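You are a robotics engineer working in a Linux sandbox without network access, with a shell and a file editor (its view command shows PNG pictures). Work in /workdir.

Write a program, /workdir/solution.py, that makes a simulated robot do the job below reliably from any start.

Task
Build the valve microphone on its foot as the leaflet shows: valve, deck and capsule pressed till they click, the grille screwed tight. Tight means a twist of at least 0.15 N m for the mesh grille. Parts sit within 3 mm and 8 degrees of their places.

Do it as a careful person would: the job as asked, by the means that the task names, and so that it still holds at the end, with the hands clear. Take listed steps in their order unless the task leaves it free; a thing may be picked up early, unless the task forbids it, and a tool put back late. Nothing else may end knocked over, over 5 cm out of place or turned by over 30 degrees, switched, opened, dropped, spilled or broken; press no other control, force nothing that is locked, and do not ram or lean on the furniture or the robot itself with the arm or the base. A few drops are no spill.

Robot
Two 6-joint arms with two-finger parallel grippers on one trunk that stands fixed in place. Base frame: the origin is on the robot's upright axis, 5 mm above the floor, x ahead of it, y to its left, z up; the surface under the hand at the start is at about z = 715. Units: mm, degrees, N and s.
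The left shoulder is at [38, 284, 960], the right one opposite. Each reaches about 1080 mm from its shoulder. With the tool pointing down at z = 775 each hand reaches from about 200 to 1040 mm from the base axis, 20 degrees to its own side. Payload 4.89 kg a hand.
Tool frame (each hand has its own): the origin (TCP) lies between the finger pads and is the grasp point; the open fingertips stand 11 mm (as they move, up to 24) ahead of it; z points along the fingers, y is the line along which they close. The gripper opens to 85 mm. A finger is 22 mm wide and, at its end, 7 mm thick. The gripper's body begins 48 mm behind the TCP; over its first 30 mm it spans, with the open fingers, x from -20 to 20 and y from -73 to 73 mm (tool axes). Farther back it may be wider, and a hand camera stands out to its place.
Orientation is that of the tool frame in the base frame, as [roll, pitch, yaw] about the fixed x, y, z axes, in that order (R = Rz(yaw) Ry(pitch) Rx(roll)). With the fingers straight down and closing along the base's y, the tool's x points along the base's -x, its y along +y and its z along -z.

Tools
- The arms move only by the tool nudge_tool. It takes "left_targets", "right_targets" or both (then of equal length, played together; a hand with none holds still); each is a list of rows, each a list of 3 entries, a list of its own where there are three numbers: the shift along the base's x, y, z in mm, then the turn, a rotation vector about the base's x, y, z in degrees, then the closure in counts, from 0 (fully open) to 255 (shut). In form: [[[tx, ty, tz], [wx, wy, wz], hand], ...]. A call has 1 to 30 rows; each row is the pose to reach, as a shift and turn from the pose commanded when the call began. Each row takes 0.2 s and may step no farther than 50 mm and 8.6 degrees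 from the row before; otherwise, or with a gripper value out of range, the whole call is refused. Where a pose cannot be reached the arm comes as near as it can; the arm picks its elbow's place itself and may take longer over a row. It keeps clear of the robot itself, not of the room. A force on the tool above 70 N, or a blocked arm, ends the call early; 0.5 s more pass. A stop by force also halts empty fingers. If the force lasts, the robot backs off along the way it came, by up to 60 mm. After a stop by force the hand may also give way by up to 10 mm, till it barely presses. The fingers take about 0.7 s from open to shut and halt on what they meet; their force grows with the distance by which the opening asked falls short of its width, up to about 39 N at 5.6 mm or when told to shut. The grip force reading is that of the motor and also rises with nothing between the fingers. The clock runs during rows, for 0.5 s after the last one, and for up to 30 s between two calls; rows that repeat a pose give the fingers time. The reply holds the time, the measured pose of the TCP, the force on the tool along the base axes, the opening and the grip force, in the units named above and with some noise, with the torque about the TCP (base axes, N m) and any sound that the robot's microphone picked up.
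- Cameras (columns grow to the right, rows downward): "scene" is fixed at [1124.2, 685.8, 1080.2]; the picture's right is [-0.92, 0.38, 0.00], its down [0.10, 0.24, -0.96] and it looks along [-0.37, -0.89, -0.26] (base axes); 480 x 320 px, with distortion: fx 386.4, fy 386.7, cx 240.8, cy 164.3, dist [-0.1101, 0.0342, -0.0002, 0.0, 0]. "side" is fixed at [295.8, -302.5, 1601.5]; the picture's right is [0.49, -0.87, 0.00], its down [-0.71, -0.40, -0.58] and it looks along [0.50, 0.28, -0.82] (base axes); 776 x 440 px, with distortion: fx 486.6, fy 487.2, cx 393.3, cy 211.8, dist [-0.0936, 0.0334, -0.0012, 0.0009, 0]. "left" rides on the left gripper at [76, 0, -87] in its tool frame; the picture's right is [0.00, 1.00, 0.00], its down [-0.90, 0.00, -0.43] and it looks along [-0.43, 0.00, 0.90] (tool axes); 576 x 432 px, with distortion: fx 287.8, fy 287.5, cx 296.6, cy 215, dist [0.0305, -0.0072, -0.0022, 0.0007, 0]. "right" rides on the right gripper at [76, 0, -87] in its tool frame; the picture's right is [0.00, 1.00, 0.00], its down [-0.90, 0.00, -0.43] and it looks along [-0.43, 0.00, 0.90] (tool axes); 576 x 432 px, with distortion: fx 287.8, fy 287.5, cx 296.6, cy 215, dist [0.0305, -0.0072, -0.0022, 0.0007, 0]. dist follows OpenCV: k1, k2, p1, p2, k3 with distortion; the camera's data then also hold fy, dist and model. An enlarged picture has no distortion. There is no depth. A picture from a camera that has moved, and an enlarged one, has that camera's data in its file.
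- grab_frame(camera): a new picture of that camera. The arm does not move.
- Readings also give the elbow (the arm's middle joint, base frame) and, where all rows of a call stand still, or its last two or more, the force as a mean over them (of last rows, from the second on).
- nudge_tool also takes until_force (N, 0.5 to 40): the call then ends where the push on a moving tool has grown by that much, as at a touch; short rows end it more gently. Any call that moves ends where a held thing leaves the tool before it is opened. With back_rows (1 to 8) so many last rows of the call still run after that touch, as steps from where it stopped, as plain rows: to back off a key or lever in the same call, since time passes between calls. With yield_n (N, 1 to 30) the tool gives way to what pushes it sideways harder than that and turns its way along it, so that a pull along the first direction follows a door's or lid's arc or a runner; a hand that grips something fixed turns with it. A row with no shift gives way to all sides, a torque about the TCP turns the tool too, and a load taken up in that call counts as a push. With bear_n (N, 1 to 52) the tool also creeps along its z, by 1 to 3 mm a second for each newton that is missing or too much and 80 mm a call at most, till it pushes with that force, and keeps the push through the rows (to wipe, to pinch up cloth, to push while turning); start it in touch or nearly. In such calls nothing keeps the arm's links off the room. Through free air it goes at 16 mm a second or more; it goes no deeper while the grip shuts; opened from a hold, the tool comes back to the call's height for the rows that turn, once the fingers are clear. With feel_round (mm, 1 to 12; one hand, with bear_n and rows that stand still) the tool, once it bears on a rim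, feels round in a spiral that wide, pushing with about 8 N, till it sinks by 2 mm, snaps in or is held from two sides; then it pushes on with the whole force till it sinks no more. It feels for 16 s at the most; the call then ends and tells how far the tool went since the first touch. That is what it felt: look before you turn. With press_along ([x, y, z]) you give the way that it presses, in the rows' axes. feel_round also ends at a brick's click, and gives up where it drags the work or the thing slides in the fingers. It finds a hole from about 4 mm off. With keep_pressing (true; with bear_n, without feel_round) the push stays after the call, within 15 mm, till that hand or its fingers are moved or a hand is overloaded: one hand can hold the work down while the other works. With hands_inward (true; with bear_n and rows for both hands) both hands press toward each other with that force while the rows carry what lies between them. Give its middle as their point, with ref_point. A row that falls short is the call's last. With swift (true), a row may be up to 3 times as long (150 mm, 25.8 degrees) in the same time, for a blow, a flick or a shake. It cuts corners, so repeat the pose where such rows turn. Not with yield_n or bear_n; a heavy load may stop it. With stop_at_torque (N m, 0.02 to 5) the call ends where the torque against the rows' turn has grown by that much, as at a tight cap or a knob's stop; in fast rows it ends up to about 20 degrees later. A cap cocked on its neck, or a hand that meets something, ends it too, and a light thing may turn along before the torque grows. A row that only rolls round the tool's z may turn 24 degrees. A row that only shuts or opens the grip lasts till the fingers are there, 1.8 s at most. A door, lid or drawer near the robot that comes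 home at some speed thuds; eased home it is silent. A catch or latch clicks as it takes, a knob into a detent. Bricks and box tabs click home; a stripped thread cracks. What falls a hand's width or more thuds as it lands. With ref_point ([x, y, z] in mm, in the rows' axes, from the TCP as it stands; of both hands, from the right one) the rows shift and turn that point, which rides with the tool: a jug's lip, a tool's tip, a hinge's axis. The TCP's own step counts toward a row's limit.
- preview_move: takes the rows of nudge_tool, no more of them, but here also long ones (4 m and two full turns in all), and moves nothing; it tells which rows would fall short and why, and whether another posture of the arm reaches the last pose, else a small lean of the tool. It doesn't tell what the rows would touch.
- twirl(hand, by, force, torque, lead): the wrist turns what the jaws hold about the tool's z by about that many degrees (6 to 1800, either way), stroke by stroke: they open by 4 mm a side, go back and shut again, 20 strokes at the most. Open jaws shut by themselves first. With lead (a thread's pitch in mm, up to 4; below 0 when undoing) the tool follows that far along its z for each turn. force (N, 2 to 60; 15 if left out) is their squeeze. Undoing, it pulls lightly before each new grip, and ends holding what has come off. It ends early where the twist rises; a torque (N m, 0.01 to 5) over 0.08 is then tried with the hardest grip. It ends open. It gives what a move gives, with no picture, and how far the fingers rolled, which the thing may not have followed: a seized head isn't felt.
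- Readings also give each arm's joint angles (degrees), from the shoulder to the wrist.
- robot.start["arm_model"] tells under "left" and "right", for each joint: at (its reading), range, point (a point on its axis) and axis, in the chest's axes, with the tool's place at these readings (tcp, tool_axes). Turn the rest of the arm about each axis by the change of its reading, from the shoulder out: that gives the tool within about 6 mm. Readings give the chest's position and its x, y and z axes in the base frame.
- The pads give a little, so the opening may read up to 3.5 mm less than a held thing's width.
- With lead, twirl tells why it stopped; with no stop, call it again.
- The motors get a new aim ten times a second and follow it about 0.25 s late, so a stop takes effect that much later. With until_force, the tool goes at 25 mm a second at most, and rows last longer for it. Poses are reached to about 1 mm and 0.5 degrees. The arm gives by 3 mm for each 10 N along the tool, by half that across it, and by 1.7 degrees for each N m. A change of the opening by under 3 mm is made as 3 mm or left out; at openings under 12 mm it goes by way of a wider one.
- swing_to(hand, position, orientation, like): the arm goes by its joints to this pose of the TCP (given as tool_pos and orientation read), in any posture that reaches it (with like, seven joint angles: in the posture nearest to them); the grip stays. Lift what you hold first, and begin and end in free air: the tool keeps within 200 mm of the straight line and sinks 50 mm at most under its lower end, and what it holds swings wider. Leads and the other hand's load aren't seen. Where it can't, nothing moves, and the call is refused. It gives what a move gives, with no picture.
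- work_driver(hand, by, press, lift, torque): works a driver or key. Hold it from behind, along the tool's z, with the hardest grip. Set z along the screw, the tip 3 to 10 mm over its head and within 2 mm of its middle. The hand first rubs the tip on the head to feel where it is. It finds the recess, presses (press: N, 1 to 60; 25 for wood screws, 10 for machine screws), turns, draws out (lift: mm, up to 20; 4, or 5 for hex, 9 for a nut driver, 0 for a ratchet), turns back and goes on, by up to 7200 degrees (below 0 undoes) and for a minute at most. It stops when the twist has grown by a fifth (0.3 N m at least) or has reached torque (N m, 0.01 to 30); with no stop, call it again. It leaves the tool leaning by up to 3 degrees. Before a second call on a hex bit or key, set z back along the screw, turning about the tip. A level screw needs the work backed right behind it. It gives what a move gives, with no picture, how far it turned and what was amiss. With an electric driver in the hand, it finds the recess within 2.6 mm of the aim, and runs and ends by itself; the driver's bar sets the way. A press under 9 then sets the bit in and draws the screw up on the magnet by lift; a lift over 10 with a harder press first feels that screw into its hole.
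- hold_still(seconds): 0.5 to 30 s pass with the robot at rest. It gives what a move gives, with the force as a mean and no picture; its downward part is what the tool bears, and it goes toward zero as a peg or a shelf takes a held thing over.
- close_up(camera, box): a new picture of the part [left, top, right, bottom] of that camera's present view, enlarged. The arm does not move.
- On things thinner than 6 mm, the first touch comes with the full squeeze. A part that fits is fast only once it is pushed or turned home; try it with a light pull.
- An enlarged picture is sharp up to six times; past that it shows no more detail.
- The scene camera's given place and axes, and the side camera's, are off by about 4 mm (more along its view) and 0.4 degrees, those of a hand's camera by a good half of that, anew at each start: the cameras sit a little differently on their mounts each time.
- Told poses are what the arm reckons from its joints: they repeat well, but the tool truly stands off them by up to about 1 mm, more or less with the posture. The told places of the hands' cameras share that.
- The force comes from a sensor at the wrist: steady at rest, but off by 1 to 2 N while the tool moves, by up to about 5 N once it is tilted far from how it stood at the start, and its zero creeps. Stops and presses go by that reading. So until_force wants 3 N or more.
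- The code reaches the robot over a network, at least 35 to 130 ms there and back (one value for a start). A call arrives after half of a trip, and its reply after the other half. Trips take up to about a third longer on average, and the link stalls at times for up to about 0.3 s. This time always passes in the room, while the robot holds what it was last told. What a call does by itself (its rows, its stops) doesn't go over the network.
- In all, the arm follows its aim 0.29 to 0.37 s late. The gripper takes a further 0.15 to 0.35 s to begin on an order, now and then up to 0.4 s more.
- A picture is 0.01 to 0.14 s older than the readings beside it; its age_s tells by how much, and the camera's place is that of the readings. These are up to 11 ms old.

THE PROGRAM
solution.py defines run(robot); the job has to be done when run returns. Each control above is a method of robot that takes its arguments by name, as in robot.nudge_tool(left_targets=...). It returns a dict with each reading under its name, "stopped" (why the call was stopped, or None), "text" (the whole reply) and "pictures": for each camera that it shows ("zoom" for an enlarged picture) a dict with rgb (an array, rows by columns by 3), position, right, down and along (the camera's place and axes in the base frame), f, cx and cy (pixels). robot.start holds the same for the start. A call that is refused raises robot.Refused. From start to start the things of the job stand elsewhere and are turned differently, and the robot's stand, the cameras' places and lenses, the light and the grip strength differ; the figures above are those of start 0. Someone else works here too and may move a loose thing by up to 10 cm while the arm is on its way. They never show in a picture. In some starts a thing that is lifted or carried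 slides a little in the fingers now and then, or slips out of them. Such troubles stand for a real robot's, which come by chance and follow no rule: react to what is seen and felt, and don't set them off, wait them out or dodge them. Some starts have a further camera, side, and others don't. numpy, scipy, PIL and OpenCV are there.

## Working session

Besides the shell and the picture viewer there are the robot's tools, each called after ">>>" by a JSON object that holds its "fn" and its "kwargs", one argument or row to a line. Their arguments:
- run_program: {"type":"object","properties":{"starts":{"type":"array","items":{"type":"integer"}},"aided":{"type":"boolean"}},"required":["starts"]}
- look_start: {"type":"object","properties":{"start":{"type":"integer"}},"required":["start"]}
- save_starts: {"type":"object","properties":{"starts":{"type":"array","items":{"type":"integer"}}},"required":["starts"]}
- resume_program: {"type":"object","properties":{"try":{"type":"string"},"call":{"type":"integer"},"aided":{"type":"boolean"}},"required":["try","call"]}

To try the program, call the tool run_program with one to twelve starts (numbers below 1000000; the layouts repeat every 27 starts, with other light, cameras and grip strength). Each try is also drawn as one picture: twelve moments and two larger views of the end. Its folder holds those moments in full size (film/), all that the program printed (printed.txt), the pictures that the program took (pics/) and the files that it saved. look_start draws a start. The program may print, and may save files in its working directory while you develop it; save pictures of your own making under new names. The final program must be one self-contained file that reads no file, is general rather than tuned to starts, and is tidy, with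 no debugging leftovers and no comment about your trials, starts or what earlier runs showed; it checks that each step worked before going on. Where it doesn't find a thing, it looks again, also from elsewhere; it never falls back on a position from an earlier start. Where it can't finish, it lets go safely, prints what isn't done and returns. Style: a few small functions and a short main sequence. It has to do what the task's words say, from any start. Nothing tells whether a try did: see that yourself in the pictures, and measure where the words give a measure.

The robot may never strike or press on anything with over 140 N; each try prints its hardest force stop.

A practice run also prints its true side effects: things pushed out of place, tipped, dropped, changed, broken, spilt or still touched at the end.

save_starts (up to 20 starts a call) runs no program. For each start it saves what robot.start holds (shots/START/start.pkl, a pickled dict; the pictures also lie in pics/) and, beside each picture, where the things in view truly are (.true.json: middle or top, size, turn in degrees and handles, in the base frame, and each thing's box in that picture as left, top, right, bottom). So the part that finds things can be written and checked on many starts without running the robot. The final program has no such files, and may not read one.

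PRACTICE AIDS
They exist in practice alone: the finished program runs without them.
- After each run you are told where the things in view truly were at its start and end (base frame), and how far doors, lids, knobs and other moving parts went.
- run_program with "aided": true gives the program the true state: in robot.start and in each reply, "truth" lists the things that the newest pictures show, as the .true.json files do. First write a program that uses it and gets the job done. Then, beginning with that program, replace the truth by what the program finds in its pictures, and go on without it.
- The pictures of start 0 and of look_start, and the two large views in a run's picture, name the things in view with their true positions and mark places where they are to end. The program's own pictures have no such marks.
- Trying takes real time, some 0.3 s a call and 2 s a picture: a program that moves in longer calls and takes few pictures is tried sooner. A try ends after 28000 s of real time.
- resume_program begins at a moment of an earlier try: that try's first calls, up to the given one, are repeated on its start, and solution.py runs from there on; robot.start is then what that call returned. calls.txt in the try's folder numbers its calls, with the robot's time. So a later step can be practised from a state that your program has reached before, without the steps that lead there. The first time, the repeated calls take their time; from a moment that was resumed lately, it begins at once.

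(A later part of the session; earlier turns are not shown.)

```bash
cd /workdir && cat src/p1_base.py src/p2_shapes.py
```

```text
import collections
import contextlib
import copy
import functools
import itertools
import re

import cv2
import numpy as np
from numpy.linalg import inv, norm
from scipy import ndimage
from scipy.spatial import cKDTree
from scipy.spatial.transform import Rotation


class Trouble(Exception):
    """A step did not work."""


class NoWay(Trouble):
    """A move could not be planned."""


class Lost(Trouble):
    """A part is not where it was thought to be."""


# ---------------------------------------------------------------- poses (4 x 4, mm, degrees)

def frame(position=(0, 0, 0), axes=np.eye(3)):
    pose = np.eye(4)
    pose[:3, :3], pose[:3, 3] = axes, position
    return pose


def shift(x=0, y=0, z=0):
    return frame((x, y, z))


def turn(x=0, y=0, z=0):
    return frame(axes=Rotation.from_rotvec((x, y, z), degrees=True).as_matrix())


def step(six):
    return shift(*six[:3]) @ turn(*six[3:6])


def apply(pose, points):
    return points @ np.swapaxes(pose[..., :3, :3], -1, -2) + pose[..., None, :3, 3]


def unit(v):
    return v / (norm(v, axis=-1, keepdims=True) + 1e-12)


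def bearing(v):
    return np.degrees(np.arctan2(v[1], v[0]))


def difference(start, goal):
    """The shift and the rotation vector, in base axes, that lead from start to goal."""
    rotation = Rotation.from_matrix(goal[:3, :3] @ start[:3, :3].T)
    return goal[:3, 3] - start[:3, 3], rotation.as_rotvec(degrees=True)


def between(start, goal, mm=45, degrees=8):
    """Poses on the straight way to goal, without start."""
    move, rotation = difference(start, goal)
    n = int(np.ceil(max(norm(move) / mm, norm(rotation) / degrees, 1)))
    return [frame(start[:3, 3] + move * k, turn(*rotation * k)[:3, :3] @ start[:3, :3])
            for k in np.arange(1, n + 1) / n]


DOWN = turn(y=180)
UP = np.array([0, 0, 1.0])


# ---------------------------------------------------------------- the arms

SIDES = {'left': 1, 'right': -1}
UPPER_ARM, FOREARM, WRIST_STEP, WRIST_SIDE, HAND_LENGTH = 425, 392, 100, 134, 242
JOINT_RANGE = np.array([[-160, -85, 15, -55, 25, -166], [160, 105, 156, 260, 155, 166]])


def arm_base(side):
    return np.array([60, 420 * side, 960.0])


def arm_plane(heading):
    zero = np.zeros_like(heading)
    return (np.stack([np.cos(heading), np.sin(heading), zero], -1),
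            np.stack([-np.sin(heading), np.cos(heading), zero], -1))


def dot(a, b):
    return (a * b).sum(-1)


def joints_for(side, poses, leeway=0):
    """Joint angles that reach the tool poses, NaN where none do."""
    x, y, z, at = (poses[..., :3, k] for k in range(4))
    wrist = at - HAND_LENGTH * z - arm_base(side)
    with np.errstate(invalid='ignore'):
        heading = (np.arctan2(wrist[..., 1], wrist[..., 0])
                   + side * np.arcsin(WRIST_SIDE / norm(wrist[..., :2], axis=-1)))
        ahead, across = arm_plane(heading)
        link = unit(np.cross(z, across))
        out, up = dot(wrist - WRIST_STEP * link, ahead), (wrist - WRIST_STEP * link)[..., 2]
        elbow = np.arccos((out ** 2 + up ** 2 - UPPER_ARM ** 2 - FOREARM ** 2) / (2 * UPPER_ARM * FOREARM))
        lift = np.arctan2(out, up) - np.arctan2(FOREARM * np.sin(elbow), UPPER_ARM + FOREARM * np.cos(elbow))
        q = np.degrees(np.stack([
            -side * heading, lift, elbow, lift + elbow + np.arctan2(link[..., 2], dot(link, ahead)),
            np.arccos(side * dot(z, across)), np.arctan2(-side * dot(y, link), -dot(x, link))], -1))
        within = ((q >= JOINT_RANGE[0] - leeway) & (q <= JOINT_RANGE[1] + leeway)).all(-1, keepdims=True)
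    return np.where(within, q, np.nan)


def chain(side, joints):
    """The tool poses at these joint angles, and the two ends of each of the arm's links."""
    q = np.radians(np.moveaxis(joints, -1, 0))[..., None]
    ahead, across = arm_plane(-side * q[0, ..., 0])
    inward = -side * across
    base = arm_base(side) + 0 * ahead
    elbow = base + UPPER_ARM * (np.sin(q[1]) * ahead + np.cos(q[1]) * UP)
    end = elbow + FOREARM * (np.sin(q[1] + q[2]) * ahead + np.cos(q[1] + q[2]) * UP)
    link = np.cos(q[3] - q[1] - q[2]) * ahead + np.sin(q[3] - q[1] - q[2]) * UP
    wrist = end + WRIST_STEP * link + WRIST_SIDE * inward
    z = side * np.cos(q[4]) * across + np.sin(q[4]) * np.cross(across, link)
    x = -np.cos(q[5]) * link + side * np.sin(q[5]) * np.cross(z, link)
    poses = np.zeros(z.shape[:-1] + (4, 4))
    poses[..., :3, :] = np.stack([x, np.cross(z, x), z, wrist + HAND_LENGTH * z], -1)
    poses[..., 3, 3] = 1
    return poses, [(base + 138 * inward, elbow + 138 * inward), (elbow + 147 * inward, elbow + 27 * inward),
                   (elbow + 7 * inward, end + 7 * inward), (end - 13 * inward, end + WRIST_SIDE * inward),
                   (wrist - 120 * link, wrist), (wrist - 20 * z, wrist + 110 * z)]


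def fingertip(width):
    """How far the fingertips stand ahead of the TCP at this opening."""
    return np.sqrt(57.15 ** 2 - (width / 2 - 4.9) ** 2) - 32.04


def camera_pose(picture):
    axes = np.array([picture[k] for k in ('right', 'down', 'along')], float).T
    return frame(picture['position'], Rotation.from_matrix(axes).as_matrix())


def lens_matrix(picture):
    return np.array([[picture['f'], 0, picture['cx']], [0, picture['f'], picture['cy']], [0, 0, 1]])


def unhindered(reply):
    if reply['stopped']:
        raise Trouble(reply['stopped'])


class Arm:
    """An arm with its camera; part is what it holds, and held the pose of that in the tool frame."""

    def __init__(self, robot, name):
        self.robot, self.name, self.side = robot, name, SIDES[name]
        self.closure, self.opening, self.clicks_owed = 0, 85, 0
        self.part = self.held = None
        self.read(robot.start)
        self.lens = robot.start['pictures'][name]
        self.eye = self.told_eye = inv(self.pose) @ camera_pose(self.lens)

    def call(self, tool, **arguments):
        try:
            return getattr(self.robot, tool)(**arguments)
        except self.robot.Refused as refusal:
            raise Trouble('%s was refused: %s' % (tool, refusal)) from None

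    def read(self, reply):
        axes = Rotation.from_euler('xyz', reply[self.name + '_orientation'], degrees=True).as_matrix()
        self.stand(frame(reply[self.name + '_tool_pos'], axes))
        self.width = reply[self.name + '_width']
        self.force = np.array(reply[self.name + '_contact_force'])
        self.torque = np.array(reply[self.name + '_wrist_torque'])
        heard = ''.join(re.findall('heard:.*', reply['text']))
        self.clicks_owed += heard.count('pop') - heard.count('snap') - heard.count('click')
        if self.part and ('left the tool' in (reply['stopped'] or '') or self.width < 4):
            name, self.part = self.part.name, None
            raise Lost('the %s slipped out of the fingers' % name)
        return reply

    def stand(self, pose):
        self.pose = pose
        if self.part:
            self.part.pose = pose @ self.held

    @property
    def joints(self):
        return joints_for(self.side, self.pose, leeway=30)

    def follow(self, poses, degrees=8.5, **options):
        """Go through the poses, up to the first stop; gives the last reply."""
        while True:
            poses = between(self.pose, poses[0], 49, degrees) + list(poses[1:])
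            rows = [[*(v.tolist() for v in difference(self.pose, pose)), self.closure] for pose in poses[:30]]
            reply, poses = self.read(self.call('nudge_tool', **{self.name + '_targets': rows}, **options)), poses[30:]
            if reply['stopped'] or not poses:
                return reply

    def move(self, goal, mm=45, **options):
        return self.follow(between(self.pose, goal, mm), **options)

    def go(self, goal, mm=45, **options):
        """A straight move on which nothing should be met."""
        unhindered(self.move(goal, mm, **options))

    def ease(self, goal, **options):
        """Come down on the goal in rows that are short enough to leave no lag, yet not skipped."""
        poses = between(self.pose, shift(z=5) @ goal, 12) if self.pose[2, 3] > goal[2, 3] + 7 else []
        unhindered(self.follow(poses + [shift(z=2.4) @ goal, goal], **options))

    def bear(self, poses, force, **options):
        """Go through the poses while pushing down with this force."""
        return self.follow(poses, bear_n=force, press_along=[0, 0, -1], **options)

    def open_to(self, width):
        self.closure = int(np.clip(round((85 - width) * 3), 0, 255))
        if self.follow([self.pose])['stopped']:
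            self.follow([self.pose])

    def photograph(self, box):
        picture = self.call('close_up', camera=self.name, box=[int(v) for v in box])['pictures']['zoom']
        self.stand(camera_pose(picture) @ inv(self.told_eye))
        return View(picture['rgb'], lens_matrix(picture), self.pose, self.eye)

    def look(self, point=None, radius=None):
        """An undistorted picture of the whole view, or of so much round a point."""
        size = np.array(self.lens['rgb'].shape[1::-1])
        middle, half = size / 2, size / 2
        if point is not None:
            seen = lens_matrix(self.lens) @ apply(inv(self.pose @ self.eye), np.array([point]))[0]
            half = half * np.clip(2 * radius * self.lens['f'] / seen[2] / size[1], 1 / 6, 1)
            middle = np.clip(seen[:2] / seen[2], half, size - half)
        return self.photograph([*(middle - half), *(middle + half)])

    def look_closely(self):
        """The view above the fingers at three times the size, put together from enlarged pictures."""
        whole, size = self.look(), np.array(self.lens['rgb'].shape[1::-1])
        enlarge, shape = np.diag([3.0, 3, 1]), (3 * whole.size[0], 2 * whole.size[1])
        rgb = cv2.warpAffine(whole.rgb, enlarge[:2], shape, borderMode=cv2.BORDER_REPLICATE)
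        for corner in itertools.product((0, 0.32, 0.64), (0, 0.32)):
            tile = self.photograph([*(size * corner), *(size * np.add(corner, 0.36))])
            warp = (enlarge @ whole.matrix @ inv(tile.matrix))[:2]
            inside = cv2.warpAffine(np.ones(tile.size[::-1], 'u1'), warp, shape, flags=cv2.INTER_NEAREST) > 0
            patch = cv2.warpAffine(tile.rgb, warp, shape, borderMode=cv2.BORDER_REPLICATE)[inside]
            rgb[inside] = np.minimum(patch * (rgb[inside].mean(0) / patch.mean(0)), 255)
        return View(rgb, enlarge @ whole.matrix, self.pose, self.eye)


# ---------------------------------------------------------------- the parts' shapes

# Each part is a few turned bodies at nominal size, upright as it is built in: (x of the body's axis,
# whether it is opaque, profile). A profile lists (radius, height, 1 for a sharp edge).
RODS = (15.2, -15.2)
BODIES = {
    'foot': [(0, True, [(0, 0, 0), (57.9, 0, 1), (57.9, 10.85, 1), (14, 17, 0), (11.5, 17, 0), (11.5, 38, 0),
                        (24, 38, 1), (24, 44.06, 1), (20.18, 44.06, 1), (20.18, 49.33, 1), (12.59, 49.33, 1),
                        (12.59, 56.96, 1), (11.17, 56.96, 1), (11.17, 49.33, 1), (0, 49.33, 0)]),
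             *[(x, True, [(0, 49, 0), (2.11, 49, 0), (2.11, 133.02, 1), (1.29, 134.1, 1), (0, 134.1, 0)])
               for x in RODS]],
    'can': [(0, True, [(0, 0, 0), (9.6, 0, 1), (10.54, 1.1, 1), (10.54, 21.5, 1), (9.6, 22.6, 1), (6.91, 22.6, 1),
                       (0, 22.6, 0)])],
    'card': [(0, True, [(0, 0, 0), (19.67, 0, 1), (19.67, 2.82, 1), (11.8, 2.82, 1), (11.8, 13.89, 1),
                        (9.11, 13.89, 1), (9.11, 2.82, 1), (0, 2.82, 0)]),
             *[(x, False, [(2.65, 2.82, 1)]) for x in RODS]],
    'valve': [(0, True, [(0, 0, 0), (8, 0, 0), (8.93, 1.1, 1), (8.93, 12.1, 1), (5.44, 12.1, 0), (5.44, 35, 0),
                         (7.78, 35, 0), (7.78, 37.45, 1), (0, 37.45, 0)]),
              (0, False, [(0, 13, 0), (8.9, 13, 0), (8.9, 37, 0), (7, 42, 0), (0, 44.8, 0)])],
    'deck': [(0, True, [(0, 0, 0), (19.75, 0, 1), (19.75, 9.73, 1), (19.75, 17.65, 1), (5.18, 17.65, 1),
                        (5.18, 9.73, 1), (0, 9.73, 0)]),
             *[(x, False, [(2.5, 0, 1)]) for x in RODS]],
    'capsule': [(0, True, [(0, 0, 0), (3.9, 0, 1), (4.95, 1.1, 1), (4.95, 7.4, 1), (14.95, 7.4, 1),
                           (14.95, 18.15, 1), (13.97, 19.3, 1), (11.34, 19.3, 1), (0, 19.3, 0)])],
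    'ring': [(0, True, [(20.6, 0, 1), (24.2, 0, 1), (24.2, 9.8, 1), (20.6, 9.8, 1), (20.6, 0, 0)])],
    'tube': [(0, True, [(20.6, 0, 1), (24, 0, 1), (24, 83.5, 1), (20.6, 83.5, 1), (20.6, 0, 0)])],
    'grille': [(0, True, [(20, 0, 1), (24.28, 0, 1), (24.28, 10.2, 1), (24.28, 39.7, 1), (21.95, 45.4, 1),
                          (12, 49.6, 0), (0, 50, 0), (0, 42, 0), (20, 42, 0), (20, 0, 0)])],
    'foam': [(0, True, [(24.8, 0, 1), (29.47, 0, 1), (29.47, 35.8, 1), (27, 43.8, 0), (18.9, 49.8, 0), (0, 52, 0),
                        (0, 36, 0), (24.8, 36, 0), (24.8, 0, 0)])],
    'holder': [(0, True, [(6, 0, 0), (12, 0, 1), (12, 9.5, 1), (6, 9.5, 1), (6, 0, 0)])],
}

# The leaflet's steps: how high above the foot's sole each part sits, and how high it begins to be guided.
SEATS = {'can': (49.6, 57), 'card': (72.2, 134.1), 'valve': (75.5, 85.8), 'deck': (128.9, 134.1),
         'capsule': (140.3, 146.8), 'ring': (44.4, 146.8), 'tube': (54.3, 146.8), 'grille': (139, 147),
         'foam': (153, 189)}
CLICKING = ('valve', 'deck', 'capsule')
KEYED = ('card', 'deck')
REVERSIBLE = ('ring', 'tube')


class Lathe:
    """One turned body."""

    def __init__(self, x, opaque, profile, size, raised=0):
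        self.x, self.opaque, self.profile = x * size, opaque, np.add(profile, (0, raised, 0)) * (size, size, 1)
        corners = (self.profile[:, :2] + (0, 100)) * 4
        section = cv2.fillPoly(np.zeros((1400, 680), np.uint8), [np.round(corners * 8).astype(np.int32)], 1, shift=3)
        self.field = (cv2.distanceTransform(1 - section, cv2.DIST_L2, 5)
                      - cv2.distanceTransform(section, cv2.DIST_L2, 5) + section) / 4
        self.circles = self.sweep([(r, z, a, 0, 0, 1) for r, z, sharp in self.profile if sharp
                                   for a in np.linspace(0, 2 * np.pi, int(np.clip(4 * r, 20, 80)), False)])

    def distance(self, points):
        """From the surface, below zero inside; about 100 for all that is far away."""
        row = np.clip(points[..., 2] * 4 + 400.5, 0, 1399).astype(int)
        column = np.minimum(np.hypot(points[..., 0] - self.x, points[..., 1]) * 4 + 0.5, 679).astype(int)
        return self.field[row, column]

    def sweep(self, rows):
        """Points and directions from rows of radius, height, angle and the rates at which these change."""
        r, z, a, dr, dz, around = np.reshape(rows, (-1, 6)).T
        cos, sin = np.cos(a), np.sin(a)
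        return np.stack([np.transpose([self.x + r * cos, r * sin, z]),
                         unit(np.transpose([dr * cos - around * sin, dr * sin + around * cos, dz]))], 1)

    def outline(self, eye):
        """Points and directions along the sharp edges, and along the contour as seen from eye."""
        rows = []
        distance, facing = np.hypot(eye[0] - self.x, eye[1]), np.arctan2(eye[1], eye[0] - self.x)
        for (r, z, _), (dr, dz, _) in zip(self.profile.tolist(), np.diff(self.profile, axis=0).tolist()):
            if dz > 1.5 and abs(r + dr / dz * (eye[2] - z)) < distance:
                aside, n = np.arccos((r + dr / dz * (eye[2] - z)) / distance), min(int(dz / 1.5) + 1, 30)
                rows += [(r + (k + 0.5) / n * dr, z + (k + 0.5) / n * dz, facing + a, dr, dz, 0)
                         for a in (aside, -aside) for k in range(n)]
        return np.vstack([self.circles, self.sweep(rows)])


class Part:
    """A thing of the job: its shape, and its pose (under its middle, z along its axis) once that is known."""

    def __init__(self, name, size, pose=None, built=()):
        self.name, self.size, self.pose, self.swell = name, size, pose, 0
        self.built, self.spin_known = built, False
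        self.bodies = [Lathe(*body, size) for body in BODIES[name]]
        self.bodies += [Lathe(*body, size, SEATS[other][0]) for other in built for body in BODIES[other]]
        corners = np.vstack([body.profile[:, :2] for body in self.bodies])
        self.radius, self.height = corners.max(0)
        self.reach = np.hypot(self.radius, self.height / 2)
        self.rim = np.array([(r * np.cos(a), r * np.sin(a), z) for r, z in self.bodies[0].profile[:, :2] if r
                             for a in np.arange(16) * np.pi / 8])

    @property
    def middle(self):
        return self.pose[:3, 3] + self.pose[:3, 2] * self.height / 2

    def distance(self, points):
        local = apply(inv(self.pose), points)
        return np.min([body.distance(local) for body in self.bodies], 0)

    def hides(self, points, eye):
        """Which points the part hides from eye; both are given in its own frame."""
        way = unit(eye - points)
        nearest = dot(UP * self.height / 2 - points, way)
        depth = np.linspace(np.maximum(nearest - self.reach, 0.7), np.maximum(nearest + self.reach, 0.7),
                            int(self.reach) + 10)
        ray = points + depth[..., None] * way
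        return np.any([(body.distance(ray) < -0.2).any(0) for body in self.bodies if body.opaque], 0)

    def edges(self, eye, most):
        """At most so many points on the edges that show from eye, all in the part's own frame."""
        edges = np.vstack([body.outline(eye) for body in self.bodies])
        edges = edges[::len(edges) // most + 1]
        return edges[~self.hides(edges[:, 0], eye)]


def pad_edges(side):
    """Edges of a fully open finger's pad that its camera sees, in the tool frame."""
    lines = np.array([[(-10.69, 42.5, 6), (-10.69, 42.5, -22)], [(-6, 42.5, 11), (6, 42.5, 11)],
                      [(9.7, 44, 9.72), (9.7, 49, 9.72)], [(10.69, 49.42, 6), (10.69, 49.42, -24)],
                      [(10.69, 44.38, 6), (10.69, 44.38, -24)], [(10.69, 44.5, -25.89), (10.69, 49, -25.89)]])
    return np.array([(a + k * (b - a), unit(b - a)) for a, b in lines * (1, side, 1) for k in np.linspace(0, 1, 14)])


@functools.lru_cache(maxsize=None)
def hand_balls(width):
    """The hand at this opening as balls (x, y, z, radius) in the tool frame."""
    half, tip = width / 2, fingertip(width)
    knuckle = 54 + width / 8
    bars = [(7.5, (half + 3.5, tip - 3.5), (half + 3.5, tip - 34), 3.5),
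            (5.5, (half + 6, tip - 11), (half + 6, tip - 36), 5.7),
            (8, (half + 10, tip - 42), (half + 10, tip - 42), 7.5),
            (14, (half + 7, tip - 46), (13, -72), 6.5),
            (5, (half + 16, tip - 45), (knuckle, -52), 10.5),
            (5, (knuckle, -52), (knuckle - 5, -78), 11),
            (5, (knuckle - 5, -78), (30, -80), 11),
            (14, (3, -55), (14, -55), 7)]
    balls = [(x, side * y, z, r) for wide, a, b, r in bars for side in (1, -1)
             for x in np.linspace(-wide, wide, int(2 * wide / r / 1.3) + 2)
             for y, z in np.linspace(a, b, int(norm(np.subtract(a, b)) / r / 1.1) + 1)]
    body = [(0, 0, -80, 26), (0, 0, -103, 40), (0, 0, -130, 44), (45, 0, -118, 12), (60, 0, -110, 12)]
    camera = [(x, y, z, 14) for x, z in ((73, -100), (86, -94)) for y in (-4, 4)]
    return np.array(balls + body + camera)
```

```bash
cd /workdir && cat src/p4_stereo.py src/p5_plan.py src/p7_survey.py
```

```text
# ---------------------------------------------------------------- depth from three pictures

def texture(view):
    """The picture's fine detail, evened out in contrast."""
    grey = view.tone.mean(2)
    detail = grey - cv2.GaussianBlur(grey, (0, 0), 3)
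    return detail / np.sqrt(cv2.GaussianBlur(detail ** 2, (0, 0), 3) + 0.03 ** 2)


def stereo(views):
    """The depth at every second pixel of the first view, where the two others bear it out; else 0."""
    first, nearness = views[0], np.arange(0, 1 / 170, 5e-5)
    own, *others = (texture(view) for view in views)

    def mean(picture):
        return cv2.blur(picture, (11, 11))[::2, ::2]

    def likeness(view, other, near):
        relative = inv(view.pose) @ first.pose
        warp = view.matrix @ (relative[:3, :3] + near * np.outer(relative[:3, 3], UP)) @ inv(first.matrix)
        moved = cv2.warpPerspective(other, warp, first.size.tolist(), flags=cv2.INTER_LINEAR | cv2.WARP_INVERSE_MAP)
        return mean(moved * own) / np.sqrt(mean(moved ** 2) + 0.02)
    scores = np.array([np.minimum(*(likeness(view, other, near) for view, other in zip(views[1:], others)))
                       for near in nearness]) / np.sqrt(mean(own ** 2) + 0.02)
    best = np.clip(scores.argmax(0), 1, len(nearness) - 2)
    before, peak, after = (np.take_along_axis(scores, best[None] + k, 0)[0] for k in (-1, 0, 1))
    rival = np.where(abs(np.arange(len(nearness))[:, None, None] - best) > 4, scores, 0).max(0)
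    sure = (peak > 0.6) & (peak > rival + 0.15) & (best > 8) & (peak >= before) & (peak >= after)
    sure = cv2.filterSpeckles((best * sure).astype(np.int16), 0, 30, 1)[0] > 0
    exact = best + np.clip(0.5 * (before - after) / np.minimum(before - 2 * peak + after, -1e-6), -0.5, 0.5)
    return sure / (nearness[1] * exact)


class Scan:
    """The points in the room that three nearby views show, without those on the arms."""

    def __init__(self, views, arms):
        self.view, self.depth = views[0], stereo(views)
        v, u = np.nonzero(self.depth)
        rays = np.c_[2 * u, 2 * v, np.ones(len(u))] @ inv(self.view.matrix).T
        points, eye = apply(self.view.pose, rays * self.depth[v, u, None]), self.view.pose[:3, 3]
        centres, radii = (np.concatenate(both) for both in zip(*(robot_balls(a.side, a.joints, 85) for a in arms)))
        large = (norm(centres - eye, axis=1) > 200) & (radii > 10)
        free = ~behind(eye, apply(self.view.pose, rays * 2000), centres[large], radii[large] + 25)
        self.depth[v, u] *= free
        self.points = points[free & ((points > (220, -1000, 600)) & (points < (1350, 1000, 1500))).all(1)]

    def votes(self, points):
        """1 for points that this scan saw too, -1 for those that it looked through."""
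        seen = apply(inv(self.view.pose), points)
        pixels = self.view.pixels(seen)
        shown = self.view.shows(pixels) & (seen[:, 2] > 0)
        u, v = (pixels * shown[:, None] / 2).astype(int).T
        depth, tolerance = self.depth[v, u] * shown, 10 + 0.03 * seen[:, 2]
        return (depth > 0) * (1 * (abs(depth - seen[:, 2]) < tolerance) - (depth > seen[:, 2] + 2 * tolerance))


def cloud(scans):
    """The points that, like their neighbours, no other scan contradicts."""
    points = np.vstack([scan.points for scan in scans])
    votes = sum(scan.votes(points) for scan in scans)
    return points[(votes > 0) & (votes[cKDTree(points).query(points, 30)[1]].mean(1) > 0.7)]


def table_height(points):
    near = points[(points[:, 0] < 950) & (abs(points[:, 2] - 720) < 50), 2]
    counts, levels = np.histogram(near, np.arange(670, 771))
    counts = ndimage.gaussian_filter1d(counts * 1.0, 1.5)
    peaks = (counts == ndimage.maximum_filter1d(counts, 7)) & (counts > 0.4 * counts.max())
    return levels[peaks.argmax()] + 0.5


class Clutter:
    """All that stands on the bench, as solid cells. A tall thing whose top was not seen is taken to go on upward."""
    CELL, CORNER, SHAPE = 10, np.array([200, -1000, 680]), (116, 201, 83)

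    def __init__(self, points, table, scans):
        counts = np.zeros(self.SHAPE, 'f4')
        np.add.at(counts, self.cells(points[points[:, 2] > table + 28]), 1)
        solid = (counts > 0) & (ndimage.uniform_filter(counts, 3) * 27 > 11.5)
        groups = ndimage.label(ndimage.maximum_filter(solid, (5, 5, 9)))[0]
        levels = self.CORNER[2] + self.CELL * np.arange(self.SHAPE[2])
        solid &= np.isin(groups, groups[..., levels < table + 100])
        tops = (levels * solid).max(-1)
        high = np.argwhere(tops > table + 110)
        feet = np.c_[self.CORNER[:2] + self.CELL * high, tops[tuple(high.T)]]
        above = (feet[:, None] + UP * np.arange(20, 200, 10)[:, None]).reshape(-1, 3)
        seen_through = sum(scan.votes(above) < 0 for scan in scans).reshape(-1, 18).sum(1) > 2
        open_ended = tuple(high[~seen_through].T)
        solid[open_ended] |= levels > tops[open_ended][:, None]
        tops[open_ended] = levels[-1]
        self.towers = self.CORNER[:2] + self.CELL * np.argwhere(tops > table + 300)
        bridged = ndimage.minimum_filter1d(ndimage.maximum_filter1d(solid | (levels < table), 31), 23)
        self.solid = bridged & (levels <= tops[..., None])
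        self.field = ndimage.distance_transform_edt(~self.solid, self.CELL).astype('f4')

    def cells(self, points):
        cells = np.clip(((points - self.CORNER) / self.CELL + 0.5).astype(int), 0, np.array(self.SHAPE) - 1)
        return tuple(np.moveaxis(cells, -1, 0))

    def distance(self, points):
        return self.field[self.cells(points)] + np.maximum(self.CORNER[0] - points[..., 0], 0)


# ---------------------------------------------------------------- keeping clear

LINK_RADII = (56, 61, 44, 46, 46, 46)
BOARD_THICKNESS = 12


def robot_balls(side, joints, width, load=None):
    """Centres and radii of the balls that make up an arm, with the points of a load in its tool frame."""
    poses, links = chain(side, joints)
    hand = hand_balls(round(width))
    if load is not None:
        hand = np.vstack([hand, np.c_[load, np.zeros(len(load))]])
    centres, radii = [apply(poses, hand[:, :3])], [hand[:, 3]]
    for ends, radius, count in zip(links, LINK_RADII, (12, 4, 15, 6, 5, 5)):
        centres.append(np.linspace(*ends, count, axis=-2))
        radii.append(np.full(count, radius))
    return np.concatenate(centres, -2), np.concatenate(radii)


class World:
    """What is known of the bench: its height, the board, the parts and whatever else stands there."""

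    def __init__(self, arms):
        self.arms, self.parts, self.scans, self.mishaps, self.uses = arms, {}, [], [], collections.Counter()
        self.table, self.board, self.clutter, self.margin = 850, None, None, 0
        self.builder = self.size = self.ground = None

    @property
    def foot(self):
        return self.parts['foot']

    @property
    def to_do(self):
        return list(SEATS)[len(self.foot.built) if self.parts else 0:]

    def partner(self, arm):
        return self.arms[arm is self.arms[0]]

    def others(self, part):
        """The other parts, beginning with the foot."""
        return [other for other in self.parts.values() if other.name != part.name]

    def beyond_board(self, points):
        pose, half = self.board
        return norm(np.maximum(abs(apply(inv(pose), points)[..., :2]) - half, 0), axis=-1)

    def level(self, points):
        """The height of the table or the board under the points."""
        return self.table + BOARD_THICKNESS * (self.beyond_board(points) == 0)

    def floor(self, points):
        """Distance from the table top and the board."""
        height = points[..., 2] - self.table
        if self.board is None:
            return height
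        beyond, above = self.beyond_board(points), height - BOARD_THICKNESS
        return np.minimum(height, np.where(above > 0, np.hypot(beyond, above), np.where(beyond > 0, beyond, above)))

    def clearance(self, arm, joints, width=None, ignore=()):
        """The least distance from the arm and its load, at these joint angles, to anything else.

        With a width it is the room for close work with that opening: the load is left out, and
        distances count the more, the better the thing's place is known.
        """
        reachable, close = ~np.isnan(joints).any(-1), width is not None
        load = apply(arm.held, arm.part.rim) if arm.part and not close else None
        centres, radii = robot_balls(arm.side, joints[reachable], width if close else arm.width, load)
        exact, rough = (np.where(radii < 4, 5, 2), 0.4) if close else (np.ones(len(radii)), 1)
        gaps = (self.floor(centres) - radii) * exact
        if self.clutter:
            gaps = np.minimum(gaps, (self.clutter.distance(centres) - radii - self.margin) * rough - close)
        for part in self.parts.values():
            if part.name not in ignore and part is not arm.part:
                near = np.nonzero(norm(centres - part.middle, axis=-1) < part.reach + radii + 30)
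                gap = (part.distance(centres[near]) - radii[near[1]]) * (exact[near[1]] if part.name == 'foot' else 1)
                gaps[near] = np.minimum(gaps[near], gap)
        for other in self.arms:
            if other is not arm and other.name not in ignore:
                large = radii > 20
                theirs, sizes = robot_balls(other.side, other.joints, 85)
                gap = norm(centres[:, large, None] - theirs[sizes > 10], axis=-1) - sizes[sizes > 10] - 40
                gaps[:, large] = np.minimum(gaps[:, large], gap.min(-1) - radii[large])
        result = np.full(reachable.shape, -99.0)
        result[reachable] = gaps.min(-1)
        return result


def joint_line(start, goal):
    return np.linspace(start, goal, int(abs(goal - start) @ (1, 1, 0.7, 0.4, 0.4, 0.2) / 2) + 2)


def detour(arm, pose, k, random):
    """The k-th try at a pose by which to leave or reach this one: above it, anywhere round it, or drawn in."""
    if k <= 5:
        return shift(z=40 * k) @ pose
    out = (pose[:3, 3] - arm_base(arm.side)) * (1, 1, 0)
    move = random.normal(size=3) * 12 * (k % 10) if k % 3 else unit(out) * random.uniform(260, 450) - out
    return shift(*move + UP * random.uniform(0, 200)) @ pose


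def route(world, arm, goal):
    """Joint angles along a clear way to the goal pose: straight, or over things, or by a detour."""
    start, end = arm.joints, joints_for(arm.side, goal, leeway=4)
    if np.isnan(end).any():
        raise NoWay('a pose is out of reach')
    margins = world.clearance(arm, np.array([start, end])) - 1
    random = np.random.default_rng(0)
    for k in range(300):
        detours = [detour(arm, pose, k, random) for pose in (arm.pose, goal)]
        corners = [start, *(q for q in joints_for(arm.side, np.array(detours)) if k and not np.isnan(q).any()), end]
        way = np.vstack([joint_line(a, b) for a, b in zip(corners, corners[1:])])
        gained = 1.3 * np.arange(len(way))
        wanted = np.minimum(20 - k / 22, np.minimum(margins[0] + gained, margins[1] + gained[::-1]))
        if all((world.clearance(arm, way[::n]) > wanted[::n]).all() for n in (7, 1)):
            return way
    raise NoWay('no clear way for the %s arm' % arm.name)


def travel(world, arm, goal):
    """Take the tool to the goal through free air; if it meets something, go back and allow more room."""
    way = route(world, arm, goal)
    fine = chain(arm.side, np.vstack([np.linspace(a, b, 4)[1:] for a, b in zip(way, way[1:])]))[0]
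    rows = [arm.pose]
    for pose, following in zip(fine, fine[1:]):
        move, rotation = difference(rows[-1], following)
        if norm(move) > 42 or norm(rotation) > 8:
            rows.append(pose)
    reply = arm.follow(rows[1:] + [goal, goal])
    if re.search('blocked|force', reply['stopped'] or ''):
        reached = np.argmin([norm(np.concatenate(difference(row, arm.pose))) for row in rows])
        arm.follow(rows[max(reached - 1, 0)::-1])
        world.margin += 10
    unhindered(reply)


def visit(world, arm, poses):
    """Go to each of the poses to which there is a way."""
    for pose in poses:
        with contextlib.suppress(NoWay):
            travel(world, arm, pose)
            yield pose


def viewpoints(world, arm, point, distances, count, pitches=(-12, 0, 12), leans=(0, 12, 24, 36), room=35):
    """Tool poses from which the hand's camera sees the point, from sides that differ as much as they can."""
    sideways = unit(np.cross(point - arm_base(arm.side), UP))
    fan = [turn(z=angle)[:3, :3] @ sideways * lean for lean in leans for angle in (0, 50, -50)[:3 if lean > 20 else 1]]
    axes = (np.array([turn(*lean) for lean in fan])[:, None, None]
            @ np.array([turn(z=yaw) for yaw in range(-135, 136, 15)])[:, None]
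            @ np.array([turn(y=-pitch) @ DOWN for pitch in pitches])).reshape(-1, 4, 4)
    sight = arm.eye[:3, :3] @ unit(np.array([0, -0.2, 1]))
    poses = np.vstack([shift(*point) @ axes @ shift(*-arm.eye[:3, 3] - d * sight) for d in distances])
    ways = poses[:, :3, :3] @ sight
    usable = (ways[:, 2] < -0.8) | (min(pitches) > 45)
    usable[usable] = world.clearance(arm, joints_for(arm.side, poses[usable])) > room
    poses, ways, chosen = poses[usable], ways[usable], []
    marks = np.c_[ways, 0.25 * poses[:, :3, 0]]
    gaps = 1 - norm(ways - ways.sum(0) / max(len(ways), 1), axis=1)
    for _ in range(min(count, len(poses))):
        distance = norm(marks - marks[gaps.argmax()], axis=1)
        chosen.append(poses[gaps.argmax()])
        gaps = distance if len(chosen) == 1 else np.minimum(gaps, distance)
    return chosen


# ---------------------------------------------------------------- the survey

def scan(world, arm, spread=50):
    """Measure what the hand's camera sees, by two small moves toward the other arm and upward."""
    start, views = arm.pose, [arm.look()]
    across = start[:3, 1] * np.sign(start[:3, 1] @ (-0.5, -arm.side, 0))
    for move in (across, across / 2 - 0.9 * (start @ arm.eye)[:3, 1]):
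        arm.go(shift(*move * spread) @ start)
        views.append(arm.look())
    world.scans.append(Scan(views, world.arms))
    arm.go(start)


def redraw(world):
    """Map what the scans show besides the known parts."""
    for seen, part in itertools.product(world.scans, world.parts.values()):
        seen.points = seen.points[part.distance(seen.points) > 30]
    points = cloud(world.scans)
    if world.board is None:
        world.table = table_height(points)
    world.clutter = Clutter(points, world.table, world.scans)


def map_bench(world):
    """Look round with the wrists alone, before the arms are moved through unknown space."""
    for arm in world.arms:
        home = arm.joints
        looks = [(*home[:3], home[1] + home[2] + raised, 90 + inward, -rolled)
                 for raised, inward, rolled in ((0, 0, 0), (22, 10, 20), (45, 42, 35))]
        for _ in visit(world, arm, chain(arm.side, np.array(looks))[0]):
            scan(world, arm)
        travel(world, arm, chain(arm.side, home)[0])
    redraw(world)


def map_towers(world):
    """Let the arm with more room look at what towers over the bench, before and after the other arm draws back."""
    towers = world.clutter.towers
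    gaps = np.array([norm(towers - chain(arm.side, arm.joints)[1][2][1][:2], axis=1) for arm in world.arms])
    arm, tower = world.arms[gaps.min(1).argmax()], np.r_[towers[gaps.min(0).argmin()], 1200]
    for count in (2, 3):
        for _ in visit(world, arm, viewpoints(world, arm, tower, (480, 560, 640), count, (70, 85), (0,), 90)):
            scan(world, arm, 65)
        redraw(world)
        park(world, world.partner(arm), tower)


def park(world, arm, point):
    """Draw the arm back to where it has room, and is out of the other arm's way to the point."""
    poses = np.array([frame((x, arm.side * y, z)) @ DOWN for x in (260, 320, 400, 480) for y in range(50, 501, 50)
                      for z in (1100, 1200) if norm((x, y) - arm_base(1)[:2]) > 255])
    joints, way = joints_for(arm.side, poses), np.linspace(arm_base(-arm.side), point, 30)[:, None, :2]
    merit = (6 * np.minimum(world.clearance(arm, joints, ignore=SIDES), 80)
             + np.minimum(norm(poses[:, :2, 3] - way, axis=2).min(0), 500)
             - 0.2 * norm(poses[:, :3, 3] - arm.pose[:3, 3], axis=1) - np.nan_to_num(abs(joints - arm.joints)[:, 0]))
    if not any(norm(np.concatenate(difference(arm.pose, pose))) < 5 for pose in poses[merit > merit.max() - 40]):
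        next(visit(world, arm, poses[np.argsort(-merit)[:12]]), None)


def views_of(world, arm, point, radius, distances, count, room=35):
    """Enlarged pictures of what lies round a point, from several sides."""
    return [arm.look(point, radius) for _ in visit(world, arm, viewpoints(world, arm, point, distances, count, room=room))]


def find_foot(world):
    """Find the foot, choose the arm that builds on it, and measure the foot and that arm's camera together."""
    views = [seen.view for seen in world.scans if seen.view.pose[2, 2] < -0.5]
    places = grid(480, 80) + (780, 0, world.table + 14)
    for foot in likely_feet(views, places[abs(places[:, 0] - 780) < 250]):
        for arm in world.arms:
            park(world, arm, foot.middle)
        arm = max(world.arms, key=lambda arm: len(viewpoints(world, arm, foot.middle, [290], 999)) + 6 * arm.side)
        views = views_of(world, arm, foot.middle, 100, [290], 4)
        if len(views) > 2 and locate(foot, views, [5, 5, 5, 0.01, 0.01, 3, 0.01], width=85, slack=15, reaches=(2, 1)):
            foot = spun(foot, views)
            eye = arm.eye
            for _ in range(2):
                foot, support = calibrate_on_foot(arm, foot, views)
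            if support > 0.6:
                world.parts['foot'], world.builder, world.size = foot, arm, foot.size
                return
            arm.eye = eye
    raise Trouble('the foot was not found')


def seek_foot(world, arm):
    """Find the foot again after it has been moved."""
    foot = world.foot
    views = views_of(world, arm, foot.middle, 190, [400], 3)
    moves = grid(130, 2.6)
    moves[:, 2] = world.level(foot.middle + moves) - foot.pose[2, 3]
    foot = spun(slide(foot, views, moves), views)
    views = views_of(world, arm, foot.middle, foot.reach + 10, (290, 340), 3)
    locate(foot, views, [5, 5, 2, 0.01, 0.01, 3, 0.01], width=arm.width, slack=8, reaches=(2, 1))
    foot = spun(foot, views)
    if locate(foot, views, [2, 2, 1, 0.01, 0.01, 3, 0.01], width=arm.width) < 0.45:
        raise Trouble('the foot was not found again')
    world.parts['foot'] = foot


def find_parts(world, wanted):
    """Seek all loose parts over the board, then farther round while any of the wanted ones is missing."""
    foot, builder, views = world.foot, world.builder, []
    middle = world.board[0] if world.board else foot.pose
    rounds = [(builder, [(-140, 0, 0), (150, 0, 0)], 3, 200),
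              (builder, [(-260, -150, 0), (-260, 150, 0), (280, 150, 0), (280, -150, 0)], 2, 400),
              (world.partner(builder), [(-200, 0, 0), (200, 0, 0)], 3, 400)]
    last_seen = [world.parts[name].middle for name in wanted if name in world.parts]
    for arm, spots, count, margin in rounds:
        park(world, world.partner(arm), foot.middle)
        for spot in [*apply(middle, np.array(spots)), *last_seen[:not views]]:
            views += [arm.look_closely() for _ in visit(world, arm, viewpoints(world, arm, spot, [400], count))]
        if world.board is None:
            world.board, world.table = find_board(foot, views), foot.pose[2, 3] - BOARD_THICKNESS
        places, known, world.parts = foot.pose[:3, 3] + grid(600, 100), world.parts, {'foot': foot}
        recognise(world, world.to_do + ['holder'], views, places[world.beyond_board(places) < margin])
        missing = [name for name in wanted if name not in world.parts]
        world.parts = {**known, **world.parts}
        if not missing:
            break
    redraw(world)
    return not missing


def survey(world):
    for arm in world.arms:
        calibrate_by_pads(arm)
    map_bench(world)
    if len(world.clutter.towers):
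        map_towers(world)
    find_foot(world)
    find_parts(world, SEATS)
    pose, half = world.board
    known = [*apply(pose, grid(1, 2) * (*half, 0)), *(part.middle for part in world.parts.values())]
    world.ground = cv2.convexHull(np.float32(known)[:, :2].copy())
```

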